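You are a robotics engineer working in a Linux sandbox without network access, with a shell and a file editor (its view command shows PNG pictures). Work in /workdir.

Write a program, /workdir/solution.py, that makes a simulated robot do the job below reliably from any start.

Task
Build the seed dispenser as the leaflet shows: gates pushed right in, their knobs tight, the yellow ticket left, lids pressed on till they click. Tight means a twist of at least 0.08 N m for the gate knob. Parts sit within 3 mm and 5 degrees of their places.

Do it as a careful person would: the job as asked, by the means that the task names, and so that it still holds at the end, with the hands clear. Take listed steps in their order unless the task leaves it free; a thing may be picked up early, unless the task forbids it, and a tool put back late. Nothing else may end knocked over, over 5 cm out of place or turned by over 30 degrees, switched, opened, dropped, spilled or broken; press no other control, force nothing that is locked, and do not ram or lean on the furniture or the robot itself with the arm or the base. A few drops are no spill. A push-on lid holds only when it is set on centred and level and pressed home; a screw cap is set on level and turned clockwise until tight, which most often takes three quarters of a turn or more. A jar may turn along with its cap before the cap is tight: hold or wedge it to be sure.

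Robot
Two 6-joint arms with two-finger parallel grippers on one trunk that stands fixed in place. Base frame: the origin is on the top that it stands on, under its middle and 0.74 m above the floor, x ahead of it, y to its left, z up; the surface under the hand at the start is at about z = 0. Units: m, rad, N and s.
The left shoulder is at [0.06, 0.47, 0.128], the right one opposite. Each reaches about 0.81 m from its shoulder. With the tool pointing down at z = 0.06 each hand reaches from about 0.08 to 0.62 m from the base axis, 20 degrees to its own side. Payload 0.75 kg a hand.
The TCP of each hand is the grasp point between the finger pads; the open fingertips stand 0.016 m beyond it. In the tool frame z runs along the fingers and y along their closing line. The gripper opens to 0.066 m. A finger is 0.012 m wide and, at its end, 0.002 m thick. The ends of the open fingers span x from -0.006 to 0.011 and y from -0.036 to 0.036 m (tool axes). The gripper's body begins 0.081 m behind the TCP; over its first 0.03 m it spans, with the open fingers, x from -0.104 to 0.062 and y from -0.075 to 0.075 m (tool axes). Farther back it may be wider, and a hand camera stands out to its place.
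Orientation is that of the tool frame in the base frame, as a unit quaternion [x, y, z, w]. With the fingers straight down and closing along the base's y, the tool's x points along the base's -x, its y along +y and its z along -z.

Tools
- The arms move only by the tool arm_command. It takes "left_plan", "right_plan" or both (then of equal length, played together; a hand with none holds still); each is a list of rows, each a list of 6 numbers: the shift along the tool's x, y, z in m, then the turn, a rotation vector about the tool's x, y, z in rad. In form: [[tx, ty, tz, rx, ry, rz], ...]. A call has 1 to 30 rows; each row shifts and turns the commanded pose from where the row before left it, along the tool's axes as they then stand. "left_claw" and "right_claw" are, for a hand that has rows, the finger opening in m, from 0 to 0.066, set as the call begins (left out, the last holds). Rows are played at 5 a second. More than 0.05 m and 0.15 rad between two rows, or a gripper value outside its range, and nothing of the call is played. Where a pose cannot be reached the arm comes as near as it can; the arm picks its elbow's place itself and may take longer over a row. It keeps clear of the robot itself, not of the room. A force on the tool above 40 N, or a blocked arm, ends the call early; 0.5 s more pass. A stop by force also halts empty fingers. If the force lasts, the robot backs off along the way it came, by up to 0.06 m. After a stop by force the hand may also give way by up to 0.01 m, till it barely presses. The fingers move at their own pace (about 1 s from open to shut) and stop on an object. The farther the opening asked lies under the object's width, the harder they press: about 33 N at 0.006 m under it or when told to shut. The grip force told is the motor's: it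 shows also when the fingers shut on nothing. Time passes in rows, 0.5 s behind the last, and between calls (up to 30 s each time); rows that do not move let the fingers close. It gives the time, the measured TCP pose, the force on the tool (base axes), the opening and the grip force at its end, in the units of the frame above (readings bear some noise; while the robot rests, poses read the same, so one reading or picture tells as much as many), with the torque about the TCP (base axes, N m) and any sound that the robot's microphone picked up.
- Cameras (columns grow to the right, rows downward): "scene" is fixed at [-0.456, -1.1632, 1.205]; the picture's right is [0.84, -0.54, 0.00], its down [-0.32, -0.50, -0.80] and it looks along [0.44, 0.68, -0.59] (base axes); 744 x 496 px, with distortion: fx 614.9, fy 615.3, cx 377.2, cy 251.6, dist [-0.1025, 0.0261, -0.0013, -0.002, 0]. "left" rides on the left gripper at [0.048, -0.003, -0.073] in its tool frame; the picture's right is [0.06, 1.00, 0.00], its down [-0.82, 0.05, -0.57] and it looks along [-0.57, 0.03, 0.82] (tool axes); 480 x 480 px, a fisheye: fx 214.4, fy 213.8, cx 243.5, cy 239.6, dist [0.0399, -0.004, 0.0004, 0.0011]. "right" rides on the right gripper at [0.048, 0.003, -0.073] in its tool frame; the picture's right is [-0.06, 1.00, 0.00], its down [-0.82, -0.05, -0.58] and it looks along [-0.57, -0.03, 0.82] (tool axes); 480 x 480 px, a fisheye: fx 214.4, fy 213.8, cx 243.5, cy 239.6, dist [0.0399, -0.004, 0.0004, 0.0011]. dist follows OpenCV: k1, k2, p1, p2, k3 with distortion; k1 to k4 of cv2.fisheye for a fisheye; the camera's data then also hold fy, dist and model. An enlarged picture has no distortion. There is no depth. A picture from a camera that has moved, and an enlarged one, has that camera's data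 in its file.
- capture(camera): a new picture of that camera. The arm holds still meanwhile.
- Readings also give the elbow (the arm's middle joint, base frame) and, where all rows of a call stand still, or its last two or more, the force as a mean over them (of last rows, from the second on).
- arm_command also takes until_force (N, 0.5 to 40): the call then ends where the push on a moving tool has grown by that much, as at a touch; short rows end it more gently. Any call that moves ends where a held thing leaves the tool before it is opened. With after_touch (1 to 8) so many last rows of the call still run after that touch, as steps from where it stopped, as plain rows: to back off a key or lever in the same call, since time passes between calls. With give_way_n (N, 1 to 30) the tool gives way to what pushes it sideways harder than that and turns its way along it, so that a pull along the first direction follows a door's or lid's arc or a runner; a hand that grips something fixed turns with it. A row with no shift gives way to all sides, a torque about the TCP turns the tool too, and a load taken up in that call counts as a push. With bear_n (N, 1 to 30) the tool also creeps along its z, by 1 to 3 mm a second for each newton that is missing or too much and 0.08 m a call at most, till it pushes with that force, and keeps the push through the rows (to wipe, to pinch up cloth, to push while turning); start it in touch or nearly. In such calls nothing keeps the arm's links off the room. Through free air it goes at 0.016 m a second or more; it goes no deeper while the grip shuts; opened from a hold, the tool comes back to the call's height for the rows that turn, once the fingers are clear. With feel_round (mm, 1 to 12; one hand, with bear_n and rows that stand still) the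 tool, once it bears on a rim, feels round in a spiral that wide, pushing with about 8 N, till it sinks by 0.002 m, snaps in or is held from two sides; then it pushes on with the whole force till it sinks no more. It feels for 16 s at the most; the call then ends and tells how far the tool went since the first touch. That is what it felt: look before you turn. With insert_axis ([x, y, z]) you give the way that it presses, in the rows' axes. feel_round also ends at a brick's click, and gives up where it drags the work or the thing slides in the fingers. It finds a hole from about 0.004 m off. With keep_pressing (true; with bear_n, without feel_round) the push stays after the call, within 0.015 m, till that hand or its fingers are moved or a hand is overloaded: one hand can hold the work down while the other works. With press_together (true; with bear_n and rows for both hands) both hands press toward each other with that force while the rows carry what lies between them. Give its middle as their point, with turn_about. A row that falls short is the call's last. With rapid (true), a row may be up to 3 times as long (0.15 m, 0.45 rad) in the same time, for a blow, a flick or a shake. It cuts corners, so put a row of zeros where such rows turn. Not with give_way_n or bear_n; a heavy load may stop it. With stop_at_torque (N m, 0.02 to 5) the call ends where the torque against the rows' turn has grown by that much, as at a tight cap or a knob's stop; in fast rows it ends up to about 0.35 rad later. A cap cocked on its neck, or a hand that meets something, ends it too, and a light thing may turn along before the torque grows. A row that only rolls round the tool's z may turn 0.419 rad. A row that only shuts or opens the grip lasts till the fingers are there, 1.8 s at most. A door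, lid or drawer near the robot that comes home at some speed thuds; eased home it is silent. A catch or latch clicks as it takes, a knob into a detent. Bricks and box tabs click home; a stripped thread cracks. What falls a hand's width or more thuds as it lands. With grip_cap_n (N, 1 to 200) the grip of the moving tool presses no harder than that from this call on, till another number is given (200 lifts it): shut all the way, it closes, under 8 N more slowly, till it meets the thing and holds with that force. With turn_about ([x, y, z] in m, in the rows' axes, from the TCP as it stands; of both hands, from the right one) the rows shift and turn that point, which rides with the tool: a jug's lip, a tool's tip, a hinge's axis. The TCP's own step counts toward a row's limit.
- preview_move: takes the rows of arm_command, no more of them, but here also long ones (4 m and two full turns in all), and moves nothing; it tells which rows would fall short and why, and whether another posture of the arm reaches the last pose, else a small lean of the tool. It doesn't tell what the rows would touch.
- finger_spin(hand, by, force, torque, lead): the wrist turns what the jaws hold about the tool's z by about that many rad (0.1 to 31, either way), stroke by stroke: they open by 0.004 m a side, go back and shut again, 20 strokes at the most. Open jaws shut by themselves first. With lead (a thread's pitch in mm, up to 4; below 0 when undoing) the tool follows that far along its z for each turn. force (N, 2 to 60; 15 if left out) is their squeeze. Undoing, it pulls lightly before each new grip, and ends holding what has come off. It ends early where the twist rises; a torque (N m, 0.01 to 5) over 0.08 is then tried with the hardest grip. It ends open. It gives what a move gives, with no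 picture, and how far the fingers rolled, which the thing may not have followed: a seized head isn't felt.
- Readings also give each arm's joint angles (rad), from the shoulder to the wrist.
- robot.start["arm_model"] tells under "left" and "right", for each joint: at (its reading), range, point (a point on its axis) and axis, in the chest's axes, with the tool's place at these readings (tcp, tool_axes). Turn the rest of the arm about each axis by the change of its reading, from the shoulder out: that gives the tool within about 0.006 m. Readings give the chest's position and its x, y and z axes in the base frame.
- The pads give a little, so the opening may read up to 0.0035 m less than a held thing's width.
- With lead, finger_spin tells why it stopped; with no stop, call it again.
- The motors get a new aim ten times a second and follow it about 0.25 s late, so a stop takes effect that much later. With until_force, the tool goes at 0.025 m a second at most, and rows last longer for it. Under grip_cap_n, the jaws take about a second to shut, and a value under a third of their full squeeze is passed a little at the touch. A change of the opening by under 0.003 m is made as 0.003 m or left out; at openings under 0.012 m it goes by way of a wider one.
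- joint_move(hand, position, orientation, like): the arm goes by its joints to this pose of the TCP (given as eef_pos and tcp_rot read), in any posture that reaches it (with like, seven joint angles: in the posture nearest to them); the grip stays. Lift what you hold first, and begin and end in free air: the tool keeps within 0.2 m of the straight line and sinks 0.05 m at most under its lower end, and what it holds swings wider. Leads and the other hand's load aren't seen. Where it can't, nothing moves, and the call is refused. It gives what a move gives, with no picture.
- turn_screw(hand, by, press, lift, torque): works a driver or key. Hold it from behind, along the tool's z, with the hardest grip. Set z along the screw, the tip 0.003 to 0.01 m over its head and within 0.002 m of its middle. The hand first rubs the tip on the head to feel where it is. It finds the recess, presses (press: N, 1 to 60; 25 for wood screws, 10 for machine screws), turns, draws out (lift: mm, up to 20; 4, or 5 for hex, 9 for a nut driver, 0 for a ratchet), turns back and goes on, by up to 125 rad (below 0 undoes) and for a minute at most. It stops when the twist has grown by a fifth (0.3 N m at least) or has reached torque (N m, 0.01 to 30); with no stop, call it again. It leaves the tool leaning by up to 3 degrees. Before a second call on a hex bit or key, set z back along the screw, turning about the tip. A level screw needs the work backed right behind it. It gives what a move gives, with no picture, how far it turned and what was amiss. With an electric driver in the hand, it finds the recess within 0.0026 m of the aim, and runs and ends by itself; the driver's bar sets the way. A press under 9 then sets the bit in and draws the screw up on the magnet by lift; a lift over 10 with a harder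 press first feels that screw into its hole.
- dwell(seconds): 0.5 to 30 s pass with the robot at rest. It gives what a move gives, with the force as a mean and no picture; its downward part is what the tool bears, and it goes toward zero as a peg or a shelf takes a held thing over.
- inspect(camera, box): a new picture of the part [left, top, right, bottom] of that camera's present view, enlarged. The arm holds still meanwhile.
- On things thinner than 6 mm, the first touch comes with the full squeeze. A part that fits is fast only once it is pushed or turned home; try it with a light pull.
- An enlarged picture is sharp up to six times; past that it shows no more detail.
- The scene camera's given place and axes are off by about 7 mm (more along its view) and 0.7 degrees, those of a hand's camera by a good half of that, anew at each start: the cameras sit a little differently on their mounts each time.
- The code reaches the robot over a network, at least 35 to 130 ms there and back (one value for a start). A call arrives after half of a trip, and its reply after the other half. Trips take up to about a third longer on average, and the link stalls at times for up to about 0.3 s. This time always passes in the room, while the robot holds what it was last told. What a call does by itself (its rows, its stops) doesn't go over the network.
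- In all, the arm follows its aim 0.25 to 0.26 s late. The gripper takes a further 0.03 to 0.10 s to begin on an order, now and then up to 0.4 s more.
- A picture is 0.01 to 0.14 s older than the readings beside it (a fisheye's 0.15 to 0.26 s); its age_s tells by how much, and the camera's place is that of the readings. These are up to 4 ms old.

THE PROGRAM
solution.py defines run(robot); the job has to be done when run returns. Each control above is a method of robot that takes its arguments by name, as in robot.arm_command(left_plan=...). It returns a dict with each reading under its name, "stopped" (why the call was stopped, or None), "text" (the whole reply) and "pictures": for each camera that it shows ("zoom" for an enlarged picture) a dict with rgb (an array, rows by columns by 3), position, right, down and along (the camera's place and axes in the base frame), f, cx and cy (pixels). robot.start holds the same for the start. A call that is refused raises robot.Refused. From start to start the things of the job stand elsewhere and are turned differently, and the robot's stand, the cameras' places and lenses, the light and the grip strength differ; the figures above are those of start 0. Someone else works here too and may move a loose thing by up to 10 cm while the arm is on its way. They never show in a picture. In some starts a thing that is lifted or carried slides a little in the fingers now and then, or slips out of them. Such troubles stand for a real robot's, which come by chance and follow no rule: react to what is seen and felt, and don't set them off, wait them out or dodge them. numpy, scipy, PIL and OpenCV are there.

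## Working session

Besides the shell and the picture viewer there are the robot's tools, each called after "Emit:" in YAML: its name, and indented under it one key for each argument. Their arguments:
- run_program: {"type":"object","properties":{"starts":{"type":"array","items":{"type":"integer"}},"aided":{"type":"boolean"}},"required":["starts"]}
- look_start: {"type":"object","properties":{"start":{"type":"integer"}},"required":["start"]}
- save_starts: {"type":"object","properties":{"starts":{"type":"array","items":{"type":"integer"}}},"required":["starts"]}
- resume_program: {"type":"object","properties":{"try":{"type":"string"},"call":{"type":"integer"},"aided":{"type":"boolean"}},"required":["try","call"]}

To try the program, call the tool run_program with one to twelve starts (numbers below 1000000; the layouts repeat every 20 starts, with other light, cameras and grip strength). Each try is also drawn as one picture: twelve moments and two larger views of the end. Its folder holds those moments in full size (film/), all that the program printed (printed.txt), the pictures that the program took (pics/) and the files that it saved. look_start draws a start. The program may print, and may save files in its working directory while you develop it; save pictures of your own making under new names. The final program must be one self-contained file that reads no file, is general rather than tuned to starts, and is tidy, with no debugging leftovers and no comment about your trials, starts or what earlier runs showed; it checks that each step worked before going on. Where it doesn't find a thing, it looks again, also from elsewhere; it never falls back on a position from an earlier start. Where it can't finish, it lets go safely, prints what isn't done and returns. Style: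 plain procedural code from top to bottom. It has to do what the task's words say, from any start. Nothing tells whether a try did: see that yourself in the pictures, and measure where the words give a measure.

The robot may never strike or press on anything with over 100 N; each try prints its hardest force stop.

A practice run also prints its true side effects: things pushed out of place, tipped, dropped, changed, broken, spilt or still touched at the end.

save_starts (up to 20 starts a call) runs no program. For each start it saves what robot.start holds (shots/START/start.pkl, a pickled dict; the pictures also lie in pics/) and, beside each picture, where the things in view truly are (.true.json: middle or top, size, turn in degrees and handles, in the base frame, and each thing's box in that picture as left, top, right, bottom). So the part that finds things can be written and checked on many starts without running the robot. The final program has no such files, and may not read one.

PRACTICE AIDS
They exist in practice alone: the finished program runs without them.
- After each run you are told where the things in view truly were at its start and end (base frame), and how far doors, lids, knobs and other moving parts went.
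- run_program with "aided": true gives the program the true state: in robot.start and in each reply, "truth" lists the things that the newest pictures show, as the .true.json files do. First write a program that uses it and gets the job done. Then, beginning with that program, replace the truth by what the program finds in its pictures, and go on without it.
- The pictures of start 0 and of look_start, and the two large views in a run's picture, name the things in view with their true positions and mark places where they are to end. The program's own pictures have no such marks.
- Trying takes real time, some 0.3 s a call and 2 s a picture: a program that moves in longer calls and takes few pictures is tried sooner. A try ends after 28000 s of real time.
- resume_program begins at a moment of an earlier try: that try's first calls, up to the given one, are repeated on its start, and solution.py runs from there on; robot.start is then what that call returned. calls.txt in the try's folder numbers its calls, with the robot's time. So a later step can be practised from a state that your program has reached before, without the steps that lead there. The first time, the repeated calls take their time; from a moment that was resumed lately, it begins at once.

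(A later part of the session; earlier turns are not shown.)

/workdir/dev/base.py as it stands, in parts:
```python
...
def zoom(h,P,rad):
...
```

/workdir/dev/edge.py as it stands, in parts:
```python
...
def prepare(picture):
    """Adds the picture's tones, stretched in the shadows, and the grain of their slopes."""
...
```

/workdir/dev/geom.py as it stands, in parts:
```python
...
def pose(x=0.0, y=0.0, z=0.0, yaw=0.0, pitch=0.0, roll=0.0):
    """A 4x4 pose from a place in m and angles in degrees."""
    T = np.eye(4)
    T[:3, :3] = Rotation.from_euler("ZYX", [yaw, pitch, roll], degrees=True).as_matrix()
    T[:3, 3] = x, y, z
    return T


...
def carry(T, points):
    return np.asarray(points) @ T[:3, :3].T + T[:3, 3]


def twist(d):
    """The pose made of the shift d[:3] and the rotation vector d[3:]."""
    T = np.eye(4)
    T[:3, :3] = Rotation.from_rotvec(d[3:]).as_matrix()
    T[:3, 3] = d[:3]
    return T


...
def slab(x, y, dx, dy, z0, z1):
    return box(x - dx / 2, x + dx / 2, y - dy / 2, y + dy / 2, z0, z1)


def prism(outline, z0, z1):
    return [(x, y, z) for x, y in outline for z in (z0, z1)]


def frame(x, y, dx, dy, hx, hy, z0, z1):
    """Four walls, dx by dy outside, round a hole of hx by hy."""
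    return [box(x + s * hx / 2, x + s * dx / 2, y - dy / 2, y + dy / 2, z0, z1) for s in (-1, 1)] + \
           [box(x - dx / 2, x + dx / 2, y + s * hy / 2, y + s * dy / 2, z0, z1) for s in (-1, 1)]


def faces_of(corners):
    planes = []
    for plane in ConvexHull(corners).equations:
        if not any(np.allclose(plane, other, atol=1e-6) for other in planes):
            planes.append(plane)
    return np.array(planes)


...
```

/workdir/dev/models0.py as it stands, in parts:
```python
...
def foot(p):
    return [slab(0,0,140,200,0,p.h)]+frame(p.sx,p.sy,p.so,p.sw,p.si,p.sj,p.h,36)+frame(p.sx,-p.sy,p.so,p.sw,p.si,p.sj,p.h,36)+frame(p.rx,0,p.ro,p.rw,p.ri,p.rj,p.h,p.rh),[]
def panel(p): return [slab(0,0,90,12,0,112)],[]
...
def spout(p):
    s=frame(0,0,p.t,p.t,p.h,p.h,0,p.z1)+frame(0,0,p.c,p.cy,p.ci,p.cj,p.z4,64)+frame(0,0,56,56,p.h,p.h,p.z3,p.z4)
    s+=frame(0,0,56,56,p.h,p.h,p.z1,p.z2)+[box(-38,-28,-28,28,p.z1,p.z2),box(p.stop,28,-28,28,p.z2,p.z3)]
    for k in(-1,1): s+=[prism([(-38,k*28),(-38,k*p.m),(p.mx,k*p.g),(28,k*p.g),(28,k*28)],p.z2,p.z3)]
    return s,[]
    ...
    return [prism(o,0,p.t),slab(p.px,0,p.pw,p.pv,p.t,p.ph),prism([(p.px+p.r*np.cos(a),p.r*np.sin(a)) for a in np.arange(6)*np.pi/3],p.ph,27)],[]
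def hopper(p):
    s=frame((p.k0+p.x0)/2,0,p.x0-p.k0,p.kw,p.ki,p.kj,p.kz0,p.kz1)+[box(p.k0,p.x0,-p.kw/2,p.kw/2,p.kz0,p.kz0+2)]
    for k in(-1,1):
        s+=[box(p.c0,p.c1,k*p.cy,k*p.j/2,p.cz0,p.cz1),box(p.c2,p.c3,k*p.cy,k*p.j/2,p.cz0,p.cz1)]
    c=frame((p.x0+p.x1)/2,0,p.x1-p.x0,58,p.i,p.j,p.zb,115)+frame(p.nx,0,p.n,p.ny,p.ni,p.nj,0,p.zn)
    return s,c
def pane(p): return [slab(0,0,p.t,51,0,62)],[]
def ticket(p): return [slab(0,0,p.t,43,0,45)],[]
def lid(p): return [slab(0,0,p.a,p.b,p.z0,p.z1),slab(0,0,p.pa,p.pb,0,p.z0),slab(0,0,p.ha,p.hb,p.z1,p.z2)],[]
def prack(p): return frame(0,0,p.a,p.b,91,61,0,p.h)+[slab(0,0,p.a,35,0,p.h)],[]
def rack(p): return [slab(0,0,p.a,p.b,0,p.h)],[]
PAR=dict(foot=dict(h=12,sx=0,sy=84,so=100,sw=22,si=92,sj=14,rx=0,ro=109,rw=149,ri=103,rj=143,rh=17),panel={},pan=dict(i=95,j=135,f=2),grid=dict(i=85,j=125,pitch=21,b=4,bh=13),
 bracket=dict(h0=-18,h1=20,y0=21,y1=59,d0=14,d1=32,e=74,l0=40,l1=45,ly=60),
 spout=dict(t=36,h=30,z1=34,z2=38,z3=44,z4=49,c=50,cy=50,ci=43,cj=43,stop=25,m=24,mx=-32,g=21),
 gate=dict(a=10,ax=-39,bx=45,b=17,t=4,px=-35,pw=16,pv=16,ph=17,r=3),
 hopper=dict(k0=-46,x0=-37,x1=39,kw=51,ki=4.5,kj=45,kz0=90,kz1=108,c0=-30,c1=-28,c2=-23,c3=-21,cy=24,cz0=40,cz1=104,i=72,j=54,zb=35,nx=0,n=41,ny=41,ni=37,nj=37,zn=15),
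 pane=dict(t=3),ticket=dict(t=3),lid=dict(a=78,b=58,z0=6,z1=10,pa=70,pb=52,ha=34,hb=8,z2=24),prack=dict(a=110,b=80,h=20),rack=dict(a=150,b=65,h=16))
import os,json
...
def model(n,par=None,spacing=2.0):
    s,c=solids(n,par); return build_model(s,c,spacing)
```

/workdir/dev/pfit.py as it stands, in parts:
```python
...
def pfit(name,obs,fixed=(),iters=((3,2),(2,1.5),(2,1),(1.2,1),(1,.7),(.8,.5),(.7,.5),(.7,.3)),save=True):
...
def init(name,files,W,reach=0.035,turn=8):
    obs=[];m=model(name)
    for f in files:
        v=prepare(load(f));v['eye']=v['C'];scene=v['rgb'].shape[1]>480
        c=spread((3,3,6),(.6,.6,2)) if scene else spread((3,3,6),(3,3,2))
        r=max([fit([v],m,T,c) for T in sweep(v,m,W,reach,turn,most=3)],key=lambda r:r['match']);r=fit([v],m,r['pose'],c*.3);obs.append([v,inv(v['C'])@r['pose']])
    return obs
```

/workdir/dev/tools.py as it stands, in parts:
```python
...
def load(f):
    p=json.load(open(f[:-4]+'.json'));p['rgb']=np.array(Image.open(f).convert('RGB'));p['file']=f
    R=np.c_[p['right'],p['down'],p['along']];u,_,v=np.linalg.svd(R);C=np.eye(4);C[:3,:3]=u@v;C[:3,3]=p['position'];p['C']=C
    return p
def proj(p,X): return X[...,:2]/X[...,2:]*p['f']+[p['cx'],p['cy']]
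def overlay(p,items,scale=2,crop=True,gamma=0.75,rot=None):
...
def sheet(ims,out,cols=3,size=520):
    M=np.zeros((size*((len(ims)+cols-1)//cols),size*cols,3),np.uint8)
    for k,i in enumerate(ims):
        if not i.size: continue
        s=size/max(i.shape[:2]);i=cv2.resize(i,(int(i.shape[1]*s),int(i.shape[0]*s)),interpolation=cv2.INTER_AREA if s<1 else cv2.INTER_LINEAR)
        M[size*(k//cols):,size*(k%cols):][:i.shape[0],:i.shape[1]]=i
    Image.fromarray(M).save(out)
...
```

```bash
cd /workdir/dev
python3 - <<'E'
s=open('geom.py').read()
i=s.index('def frame(');j=s.index('def faces_of')
s=s[:i]+'''def frame(x, y, dx, dy, hx, hy, z0, z1, bevel=0.0):
    """Four walls, dx by dy outside, round a hole of hx by hy whose upper edge may be bevelled."""
    def section(outer, inner):
        top = [(inner / 2, z1 - bevel), (inner / 2 + bevel, z1)] if bevel else [(inner / 2, z1)]
        return [(inner / 2, z0), (outer / 2, z0), (outer / 2, z1)] + top
    return [[(x + s * a, y + b, z) for a, z in section(dx, hx) for b in (-dy / 2, dy / 2)] for s in (-1, 1)] + \\
           [[(x + b, y + s * a, z) for a, z in section(dy, hy) for b in (-dx / 2, dx / 2)] for s in (-1, 1)]


'''+s[j:]
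open('geom.py','w').write(s)
s=open('models0.py').read()
s=s.replace("p.ci,p.cj,p.z4,64)","p.ci,p.ci,p.z4,64,p.bv)").replace("p.c,p.cy,","p.c,p.c,")
i=s.index('def hopper');j=s.index('def pane(')
s=s[:i]+'''def hopper(p):
    x0=p.x1-p.L
    s=frame(p.kx,0,p.ko,p.kw,p.ki,p.kj,p.kz0,p.kz1,p.kb)+[slab(p.kx,0,p.ko,p.kw,p.kz0,p.kz0+2)]
    for k in(-1,1):
        for m in(-1,1):
            s+=[[(p.cx+m*a,k*y,z) for a,z in[(p.g,p.cz0),(p.go,p.cz0),(p.go,p.cz1),(p.go-p.ct,p.cz1),(p.g,p.cz2)] for y in(p.cy,p.W/2-p.w)]]
    c=frame(p.x1-p.L/2,0,p.L,p.W,p.L-2*p.w,p.W-2*p.w,p.zb,115)+frame(0,0,p.n,p.n,p.n-2*p.w,p.n-2*p.w,0,p.zn)
    return s,c
'''+s[j:]
import re
s=re.sub(r" hopper=dict\(.*\n"," hopper=dict(x1=37,L=74,W=58,w=2,kx=-43,ko=10,kw=51,ki=4.3,kj=44.5,kz0=94,kz1=107,kb=1,cx=-26,g=2.1,go=4.6,ct=1,cz0=40,cz1=105,cz2=102,cy=23,zb=36,n=41,zn=15),\n",s)
s=s.replace("ci=43,cj=43","bv=1,ci=43,cj=43")
s=s.replace("def prack","def knob(p): return [prism([(p.r*np.cos(a),p.r*np.sin(a)) for a in np.arange(12)*np.pi/6],0,p.h)],[]\ndef prack").replace(",prack=dict",",knob=dict(r=13,h=20),prack=dict")
open('models0.py','w').write(s)
E
cat > t6.py <<'E'
from pfit import *; from t1 import W,D,tp
E='/workdir/runs/007_start1/pics/'
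F=lambda a,b:[D+'%03d_zoom.png'%k for k in a]+[E+'%03d_zoom.png'%k for k in b]
obs=init('hopper',F([13,66,69],[14,20,25,31,37]),W['hopper'],reach=.025,turn=4)
obs=pfit('hopper',obs,fixed=('W',),save=False);obs=pfit('hopper',obs,fixed=('W',));m=model('hopper',spacing=1)
ims=[overlay(v,[(m,T)],2) for v,T in obs]
obs=init('spout',F([12,62,64],[61]),W['spout'],reach=.025,turn=4)+init('spout',F([],[43,49,55]),tp(.367,-.147,-98,0,.005),reach=.025,turn=4)
obs=pfit('spout',obs);m=model('spout',spacing=1)
ims+=[overlay(v,[(m,T)],2) for v,T in obs[6:]]
sheet(ims,'/tmp/a.png')
E
python3 t6.py
```

```text
hopper x1=37.2 L=74.4 w=2.0 kx=-42.8 ko=9.8 kw=51.4 ki=3.7 kj=44.3? kz0=92.6 kz1=105.9 kb=0.8 cx=-25.9 g=2.0 go=4.9 ct=1.1 cz0=40.3? cz1=104.9? cz2=102.4? cy=23.4 zb=36.7 n=40.8 zn=15.6 [0.35 0.38 0.45 0.35 0.41 0.33 0.39 0.35]
hopper x1=37.5 L=74.8 w=1.9 kx=-42.8 ko=9.8 kw=51.4 ki=3.7 kj=44.4? kz0=90.7 kz1=105.7 kb=0.8 cx=-25.8 g=1.8 go=5.0 ct=1.2 cz0=40.8? cz1=104.7? cz2=102.2? cy=23.7 zb=36.9 n=40.7 zn=15.7 [0.39 0.37 0.46 0.34 0.43 0.35 0.42 0.36]
spout t=35.8 h=28.0 z1=36.2 z2=39.5 z3=45.2 z4=49.1 c=49.0 cy=49.1? bv=1.0 ci=40.6 cj=42.0? stop=25.0? m=23.0 mx=-34.0 g=20.3 [0.7  0.79 0.72 0.72 0.69 0.71 0.36]
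```

View /tmp/a.png

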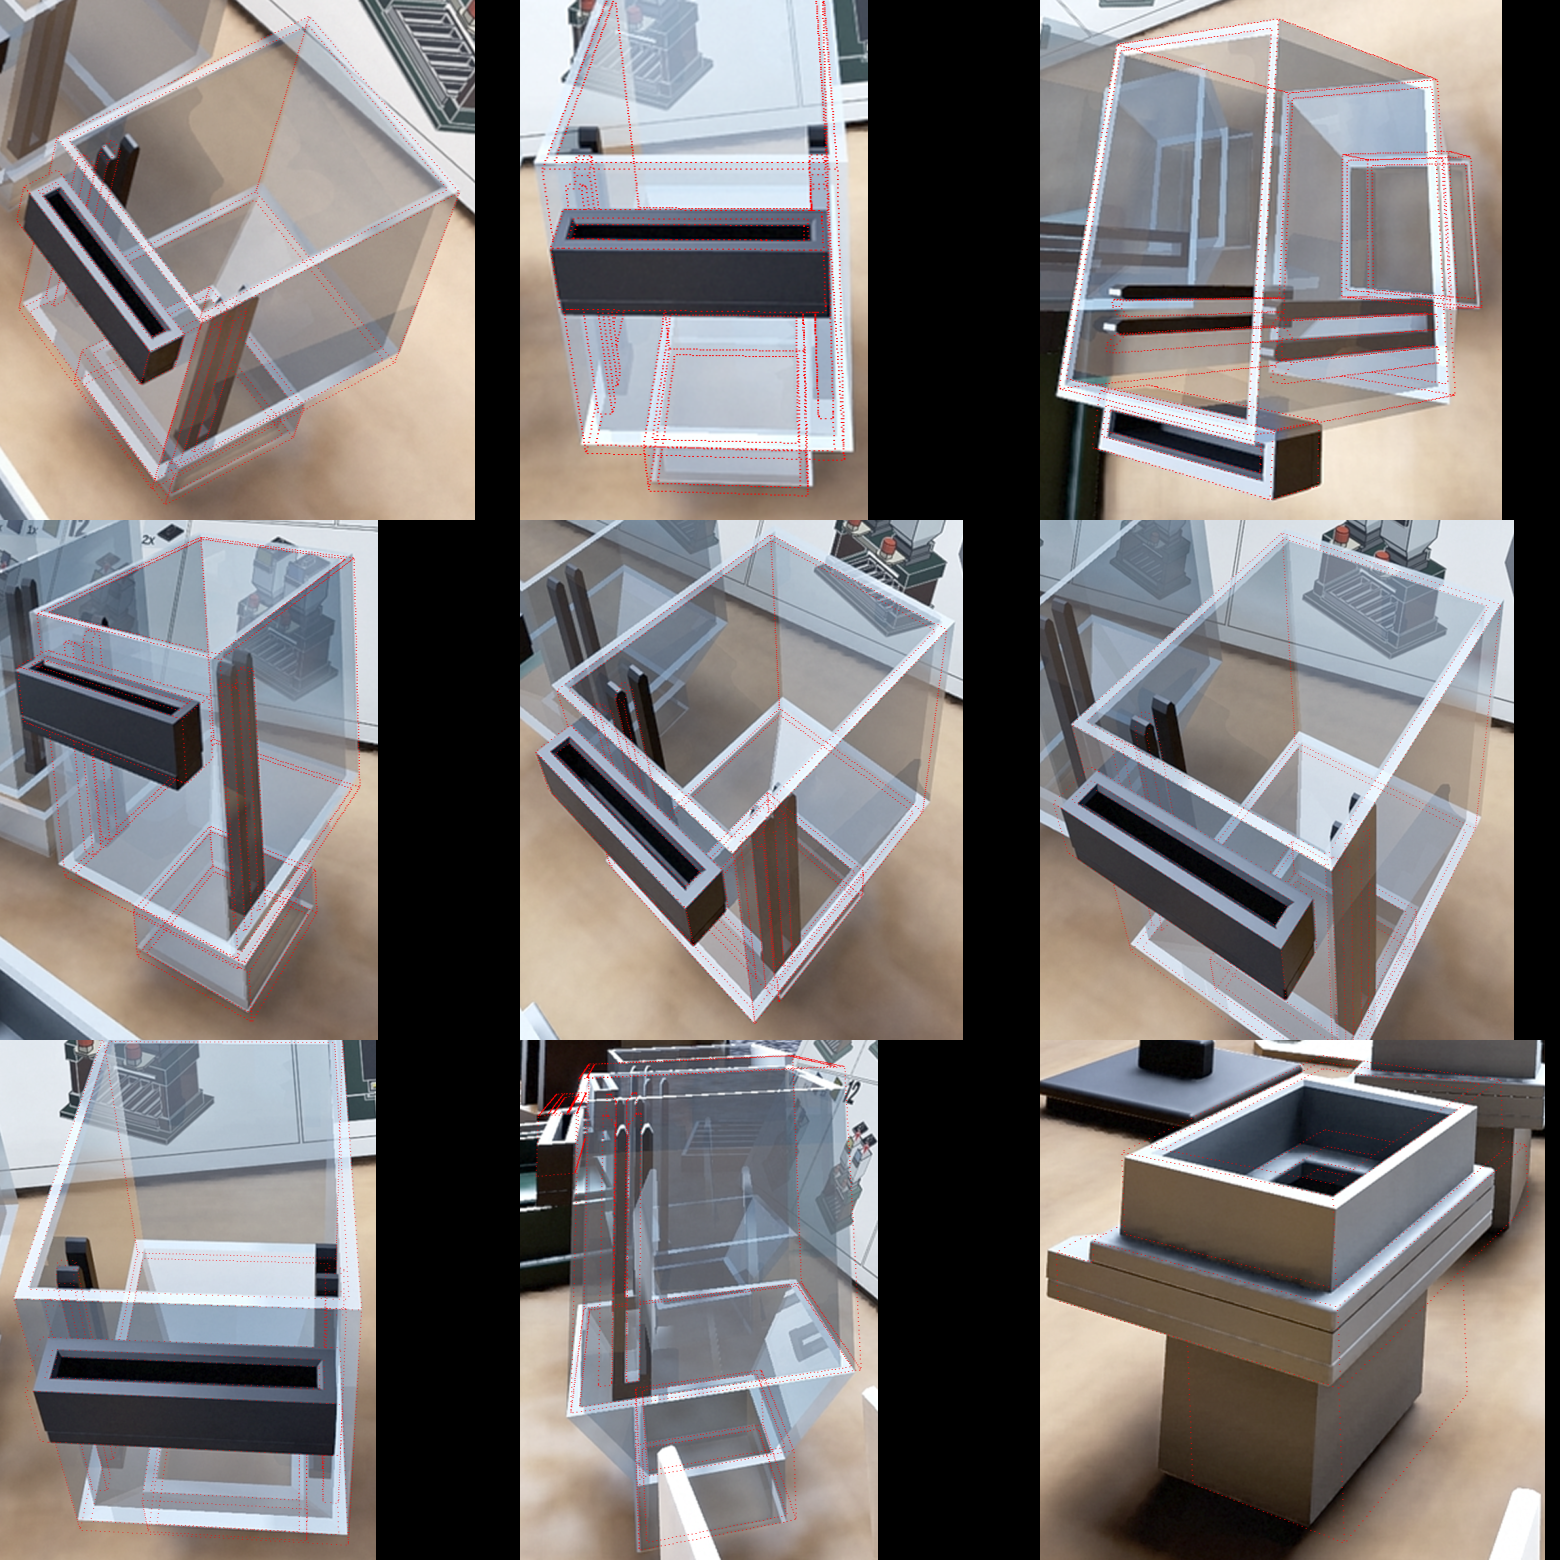

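```bash
cd /workdir/dev; cat > gridv.py <<'E'
import sys,cv2,numpy as np
from PIL import Image
def gv(f,s=1.6):
    im=np.array(Image.open(f).convert('RGB'))[::-1,::-1];im=cv2.resize((255*(im/255.)**.8).astype(np.uint8),None,fx=s,fy=s,interpolation=cv2.INTER_CUBIC);return im
ims=[gv(f) for f in sys.argv[1:]]
Image.fromarray(np.vstack([np.hstack(ims[:2]),np.hstack(ims[2:])])).save('/tmp/a.png')
E
python3 gridv.py ../runs/007_start1/pics/0{20,14,37}_zoom.png ../runs/005_start1/pics/069_zoom.png
```

```text
(no output)
```

View /tmp/a.png

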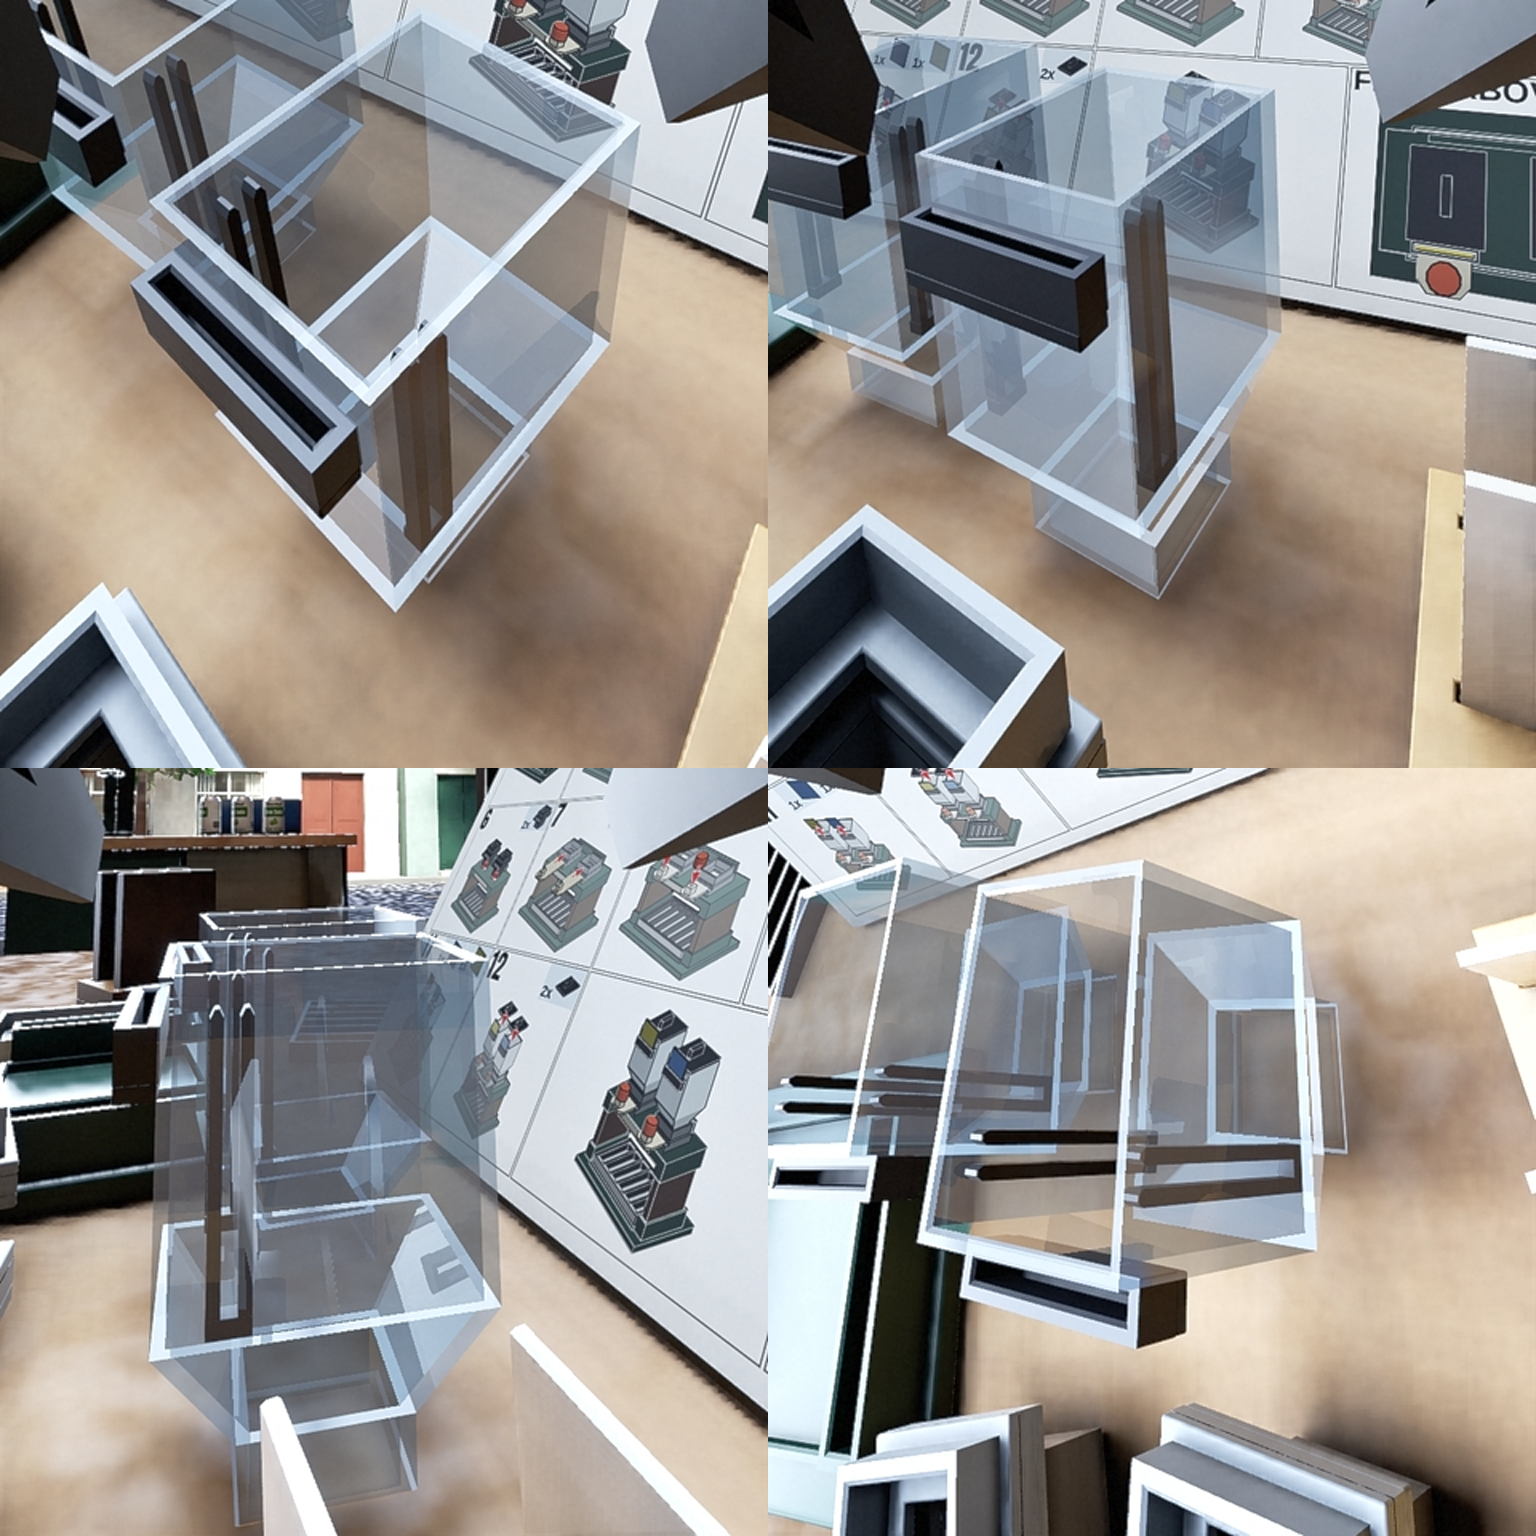

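```bash
cd /workdir/dev; cat > t7.py <<'E'
from pfit import *; from t1 import W,D,tp
from scipy.optimize import least_squares
E='/workdir/runs/007_start1/pics/'
files=[E+'020_zoom.png',E+'014_zoom.png',E+'037_zoom.png',D+'069_zoom.png'];org=[(0,0),(768,0),(0,768),(768,768)]
pts=[{'tFL':(152,205),'tFR':(367,405),'tBR':(640,124),'tBL':(422,14),'fFR':(395,610),'fBR':(611,343),'fBL':(431,216),'hFL':(131,284),'hFR':(309,476),'hBR':(354,429),'gFR':(321,517),'pFL':(228,196),'pBL':(251,177)},
{'tFL':(916,156),'tFR':(1117,205),'tBR':(1273,89),'tBL':(1104,68),'fFL':(949,436),'fFR':(1142,535),'fBR':(1280,335),'bFR':(1159,600),'nFR':(1155,546),'nBR':(1231,481),'bFL':(1034,526),'hFL':(901,220),'hFR':(1076,275),'hBR':(1104,253),'gFR':(1080,352),'gFL':(910,281)},
{'tFR':(163,978),'tBR':(484,961),'fFR':(149,1360),'fBR':(501,1305),'fBL':(430,1193),'fFL':(162,1224),'nFR':(233,1445),'nBR':(416,1412),'bFR':(236,1527),'pFR':(216,1005),'pBR':(247,1005),'cFR':(205,1342),'cBR':(252,1336),'hFR':(113,1027)},
{'tFL':(918,1243),'tFR':(1117,1276),'tBR':(1142,860),'tBL':(980,885),'fFR':(1316,1251),'fBR':(1299,921),'fBL':(1147,934),'hFL':(960,1296),'hFR':(1136,1348),'gFR':(1186,1332),'hBR':(1140,1291),'bFR':(1347,1152),'bBR':(1337,1006),'pBL':(976,1138),'pFL':(971,1172),'pBR':(1135,1156),'pFR':(1132,1198),'cFR':(1301,1184),'cBR':(1301,1151)}]
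G=dict(t=[-36,36,28,115],f=[-37,37,29,37],h=[-47,-37,25,106],g=[-47,-37,25,91],p=[-25,-18,24,105],b=[-20,20,20,0],n=[-20,20,20,15],c=[-27,-17,26,40]);K=list(G)
V=[load(f) for f in files];T0=[inv(v['C'])@W['hopper'] for v in V]
def res(x):
    g=x[:32].reshape(8,4);r=[(g[0,3]-115)*10,g[5,3]*10,(g[0,0]+g[0,1])*10,(g[3,1]+37)*.1]
    for i,v in enumerate(V):
        T=T0[i]@twist(x[32+6*i:38+6*i]*.01)
        for k,uv in pts[i].items():
            a=g[K.index(k[0])];X=np.array([a[0] if k[1]=='F' else a[1],a[2]*(1 if k[2]=='L' else -1),a[3]])*MM
            r+=list(proj(v,carry(T,X))-(479-((np.array(uv)-org[i]+.5)/1.6-.5)))
    return np.array(r)
s=least_squares(res,np.r_[np.ravel([G[k] for k in K]),np.zeros(24)],loss='soft_l1');print(np.abs(s.fun).mean(),np.abs(s.fun).max())
for k,a in zip(K,s.x[:32].reshape(8,4)):print(k,a.round(1))
E
python3 t7.py
```

```text
0.9199037708832555 28.150617391016738
t [-38.4  38.4  28.9 115. ]
f [-38.4  38.5  29.3  39.5]
h [-48.2 -39.1  25.2 104.1]
g [-47.9 -37.   24.8  88.1]
p [-25.6 -18.9  24.8 107.4]
b [-19.8  19.6  20.5   0. ]
n [-20.6  20.2  20.7  15.5]
c [-26.2 -17.9  26.   39.2]
```

```bash
cd /workdir/dev; cat >> t7.py <<'E'
r=s.fun[4:].reshape(-1,2);names=[(i,k) for i in range(4) for k in pts[i]]
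print([(names[i],r[i].round(0)) for i in np.argsort(-np.abs(r).max(1))[:5]])
PAR['hopper'].update(x1=38,L=76,W=58,w=2,kx=-42.5,ko=9.6,kw=50.5,ki=3.7,kj=44,kz0=88.5,kz1=104,kb=.8,cx=-22.1,g=2,go=4.5,ct=1.2,cz0=40,cz1=107.4,cz2=104.5,cy=23.5,zb=39.3,n=40,zn=15.5)
obs=[[prepare(v),T0[i]@twist(s.x[32+6*i:38+6*i]*.01)] for i,v in enumerate(V)]
F=lambda a,b:[D+'%03d_zoom.png'%k for k in a]+[E+'%03d_zoom.png'%k for k in b]
obs=pfit('hopper',obs,fixed=('W',));
obs+=init('hopper',F([13,66],[25,31,8]),W['hopper'],reach=.025,turn=4)
obs=pfit('hopper',obs,fixed=('W',));m=model('hopper',spacing=1)
sheet([overlay(v,[(m,T)],2) for v,T in [obs[i] for i in (0,2,3,4,6,7)]],'/tmp/a.png')
E
python3 t7.py | tail -3
```

```text
[((1, 'nBR'), array([ 1., 28.])), ((3, 'tFR'), array([-1., -9.])), ((3, 'hBR'), array([0., 4.])), ((0, 'tBL'), array([-1.,  3.])), ((0, 'pFL'), array([ 2., -3.]))]
hopper x1=38.1 L=76.2 w=3.1 kx=-42.2 ko=10.9 kw=50.1? ki=3.9 kj=45.0? kz0=88.7 kz1=104.3 kb=-0.2 cx=-22.0 g=1.9 go=4.9 ct=1.0 cz0=39.9? cz1=107.4? cz2=105.2? cy=22.0 zb=39.7 n=40.2 zn=15.5 [0.6  0.54 0.59 0.64]
hopper x1=37.9 L=76.0 w=3.1 kx=-42.6 ko=9.9 kw=49.9 ki=5.2 kj=45.4? kz0=88.4 kz1=104.0 kb=-0.1 cx=-22.1 g=1.9 go=4.9 ct=1.0 cz0=40.0 cz1=107.0 cz2=105.0 cy=22.0 zb=39.8 n=40.1 zn=15.8 [0.6  0.57 0.57 0.63 0.59 0.54 0.55 0.64 0.47]
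```

View /tmp/a.png

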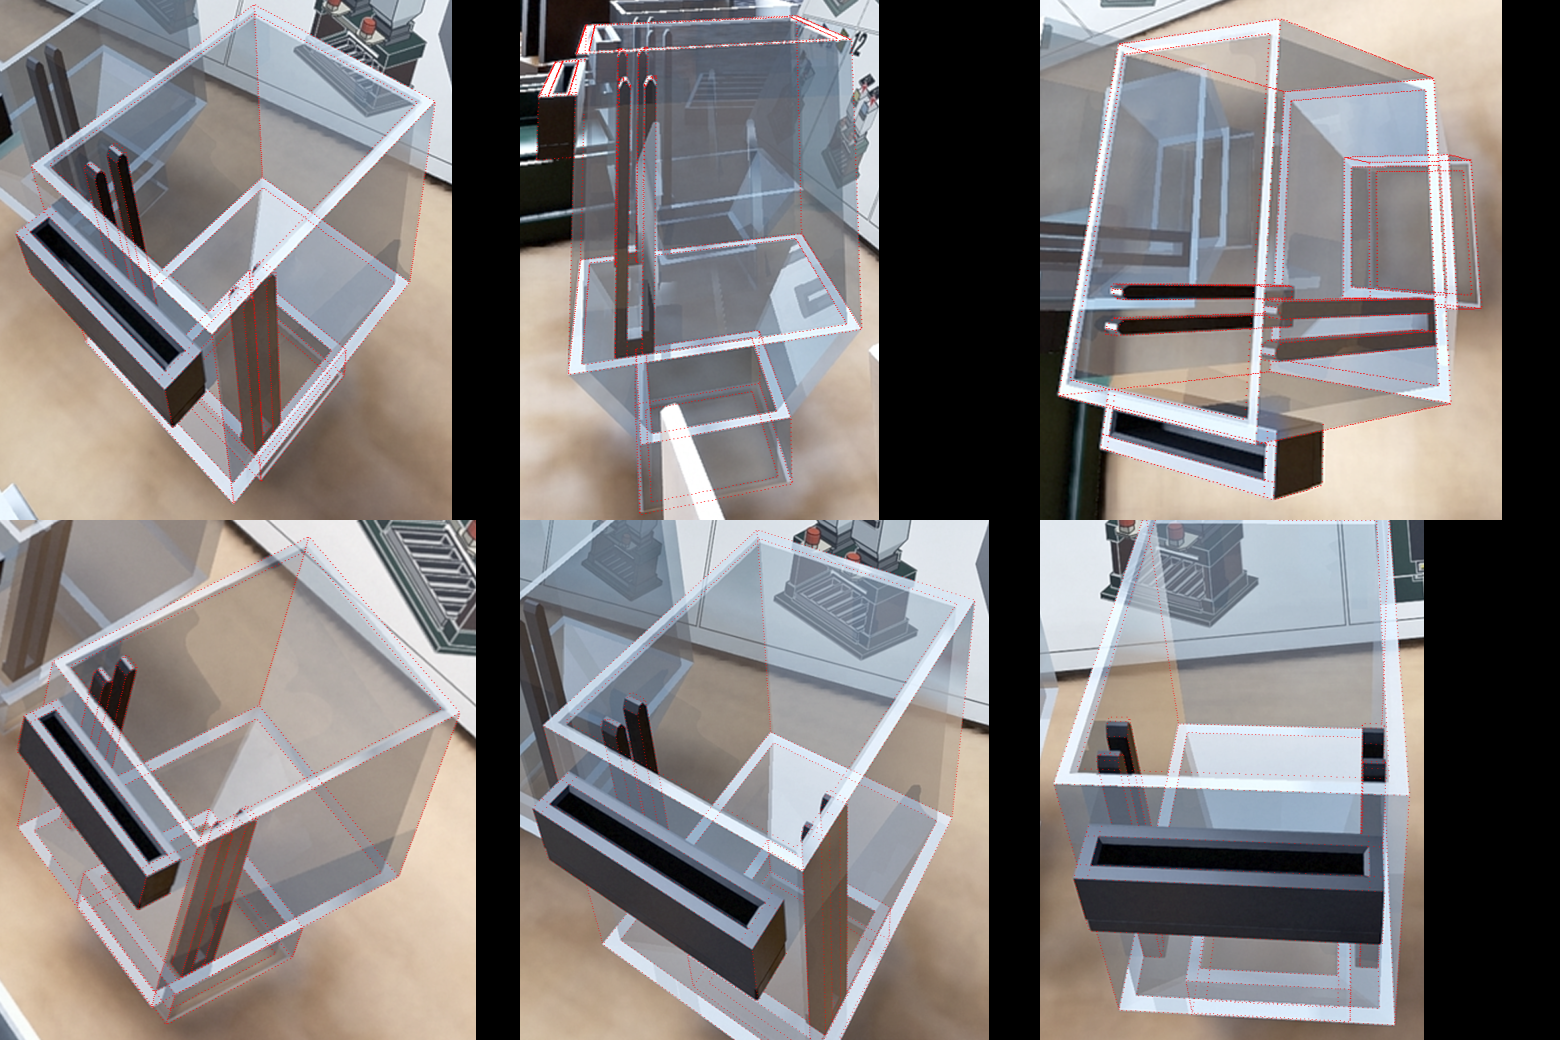

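```bash
cd /workdir/dev; sed -i 's/p.si,p.sj,p.h,36)/p.si,p.sj,p.h,36,p.bv)/g; s/foot=dict(h=12/foot=dict(bv=1,h=12/' models0.py; cat > t8.py <<'E'
from pfit import *; from t1 import W,D,tp
E='/workdir/runs/007_start1/pics/'
F=lambda a,b:[D+'%03d_zoom.png'%k for k in a]+[E+'%03d_zoom.png'%k for k in b]
PAR['foot'].update(si=90.8,sj=12.8,sw=20.8,so=98.8,sy=84.2,bv=1);PAR['lid'].update(a=76,b=58,pa=69,pb=51,z0=6,z1=9,z2=23)
G=sorted(glob.glob('/workdir/runs/006_start1/pics/*zoom.png'))
obs=init('foot',F([6,18,21],[])+G[:23:2],W['foot']);obs=pfit('foot',obs);ims=[overlay(v,[(model('foot'),T)]) for v,T in obs[:1]]
obs=init('lid',F([15,16,78,80,83,85],[67,72]),pose(.215,-.126,0,2),reach=.02);obs=pfit('lid',obs,fixed=('a','b'));ims+=[overlay(v,[(model('lid',spacing=1),T)]) for v,T in obs[3::2]]
obs=init('gate',F([11,51,53,56,58],[]),W['gate'],reach=.02);obs=pfit('gate',obs);ims+=[overlay(v,[(model('gate',spacing=1),T)]) for v,T in obs[2:3]]
obs=init('rack',F([14,71,73,76],[]),W['rack'],reach=.02);obs=pfit('rack',obs,iters=((5,3),(4,3),(3,2),(2,1),(1,1),(1,.5)));ims+=[overlay(v,[(model('rack',spacing=1),T)]) for v,T in obs[2:3]]
sheet(ims,'/tmp/a.png',3,480)
E
python3 t8.py; python3 - <<'E'
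import numpy as np,cv2
from PIL import Image
E='/workdir/runs/007_start1/pics/'
g=lambda f:(255*(np.array(Image.open(E+f).convert('RGB'))/255.)**.55).astype(np.uint8)
Image.fromarray(np.vstack([np.hstack([g('096_zoom.png'),g('102_zoom.png'),g('107_zoom.png')]),np.hstack([g('098_right.png'),g('104_right.png'),g('109_right.png')])])).save('/tmp/b.png')
E
```

```text
foot bv=0.9 h=12.0 sx=0.4 sy=85.4 so=99.8 sw=20.8 si=91.5? sj=12.2 rx=-0.7 ro=105.8 rw=147.4? ri=104.4 rj=142.2? rh=17.3 [0.49 0.74 0.62 0.64 0.71 0.69 0.67 0.71 0.69 0.62 0.66 0.67 0.65 0.72 0.67]
lid z0=6.6 z1=8.8 pa=68.0? pb=50.1? ha=30.3 hb=6.8 z2=23.1 [0.58 0.58 0.81 0.71 0.7  0.65 0.33 0.33]
gate a=11.9 ax=-39.1 bx=46.3? b=16.7? t=3.6 px=-36.1 pw=15.7 pv=15.4 ph=16.8 r=3.0 [0.59 0.76 0.66 0.71 0.73]
rack a=151.3? b=64.9 h=15.7? [0.79 0.77 0.8  0.57]
```

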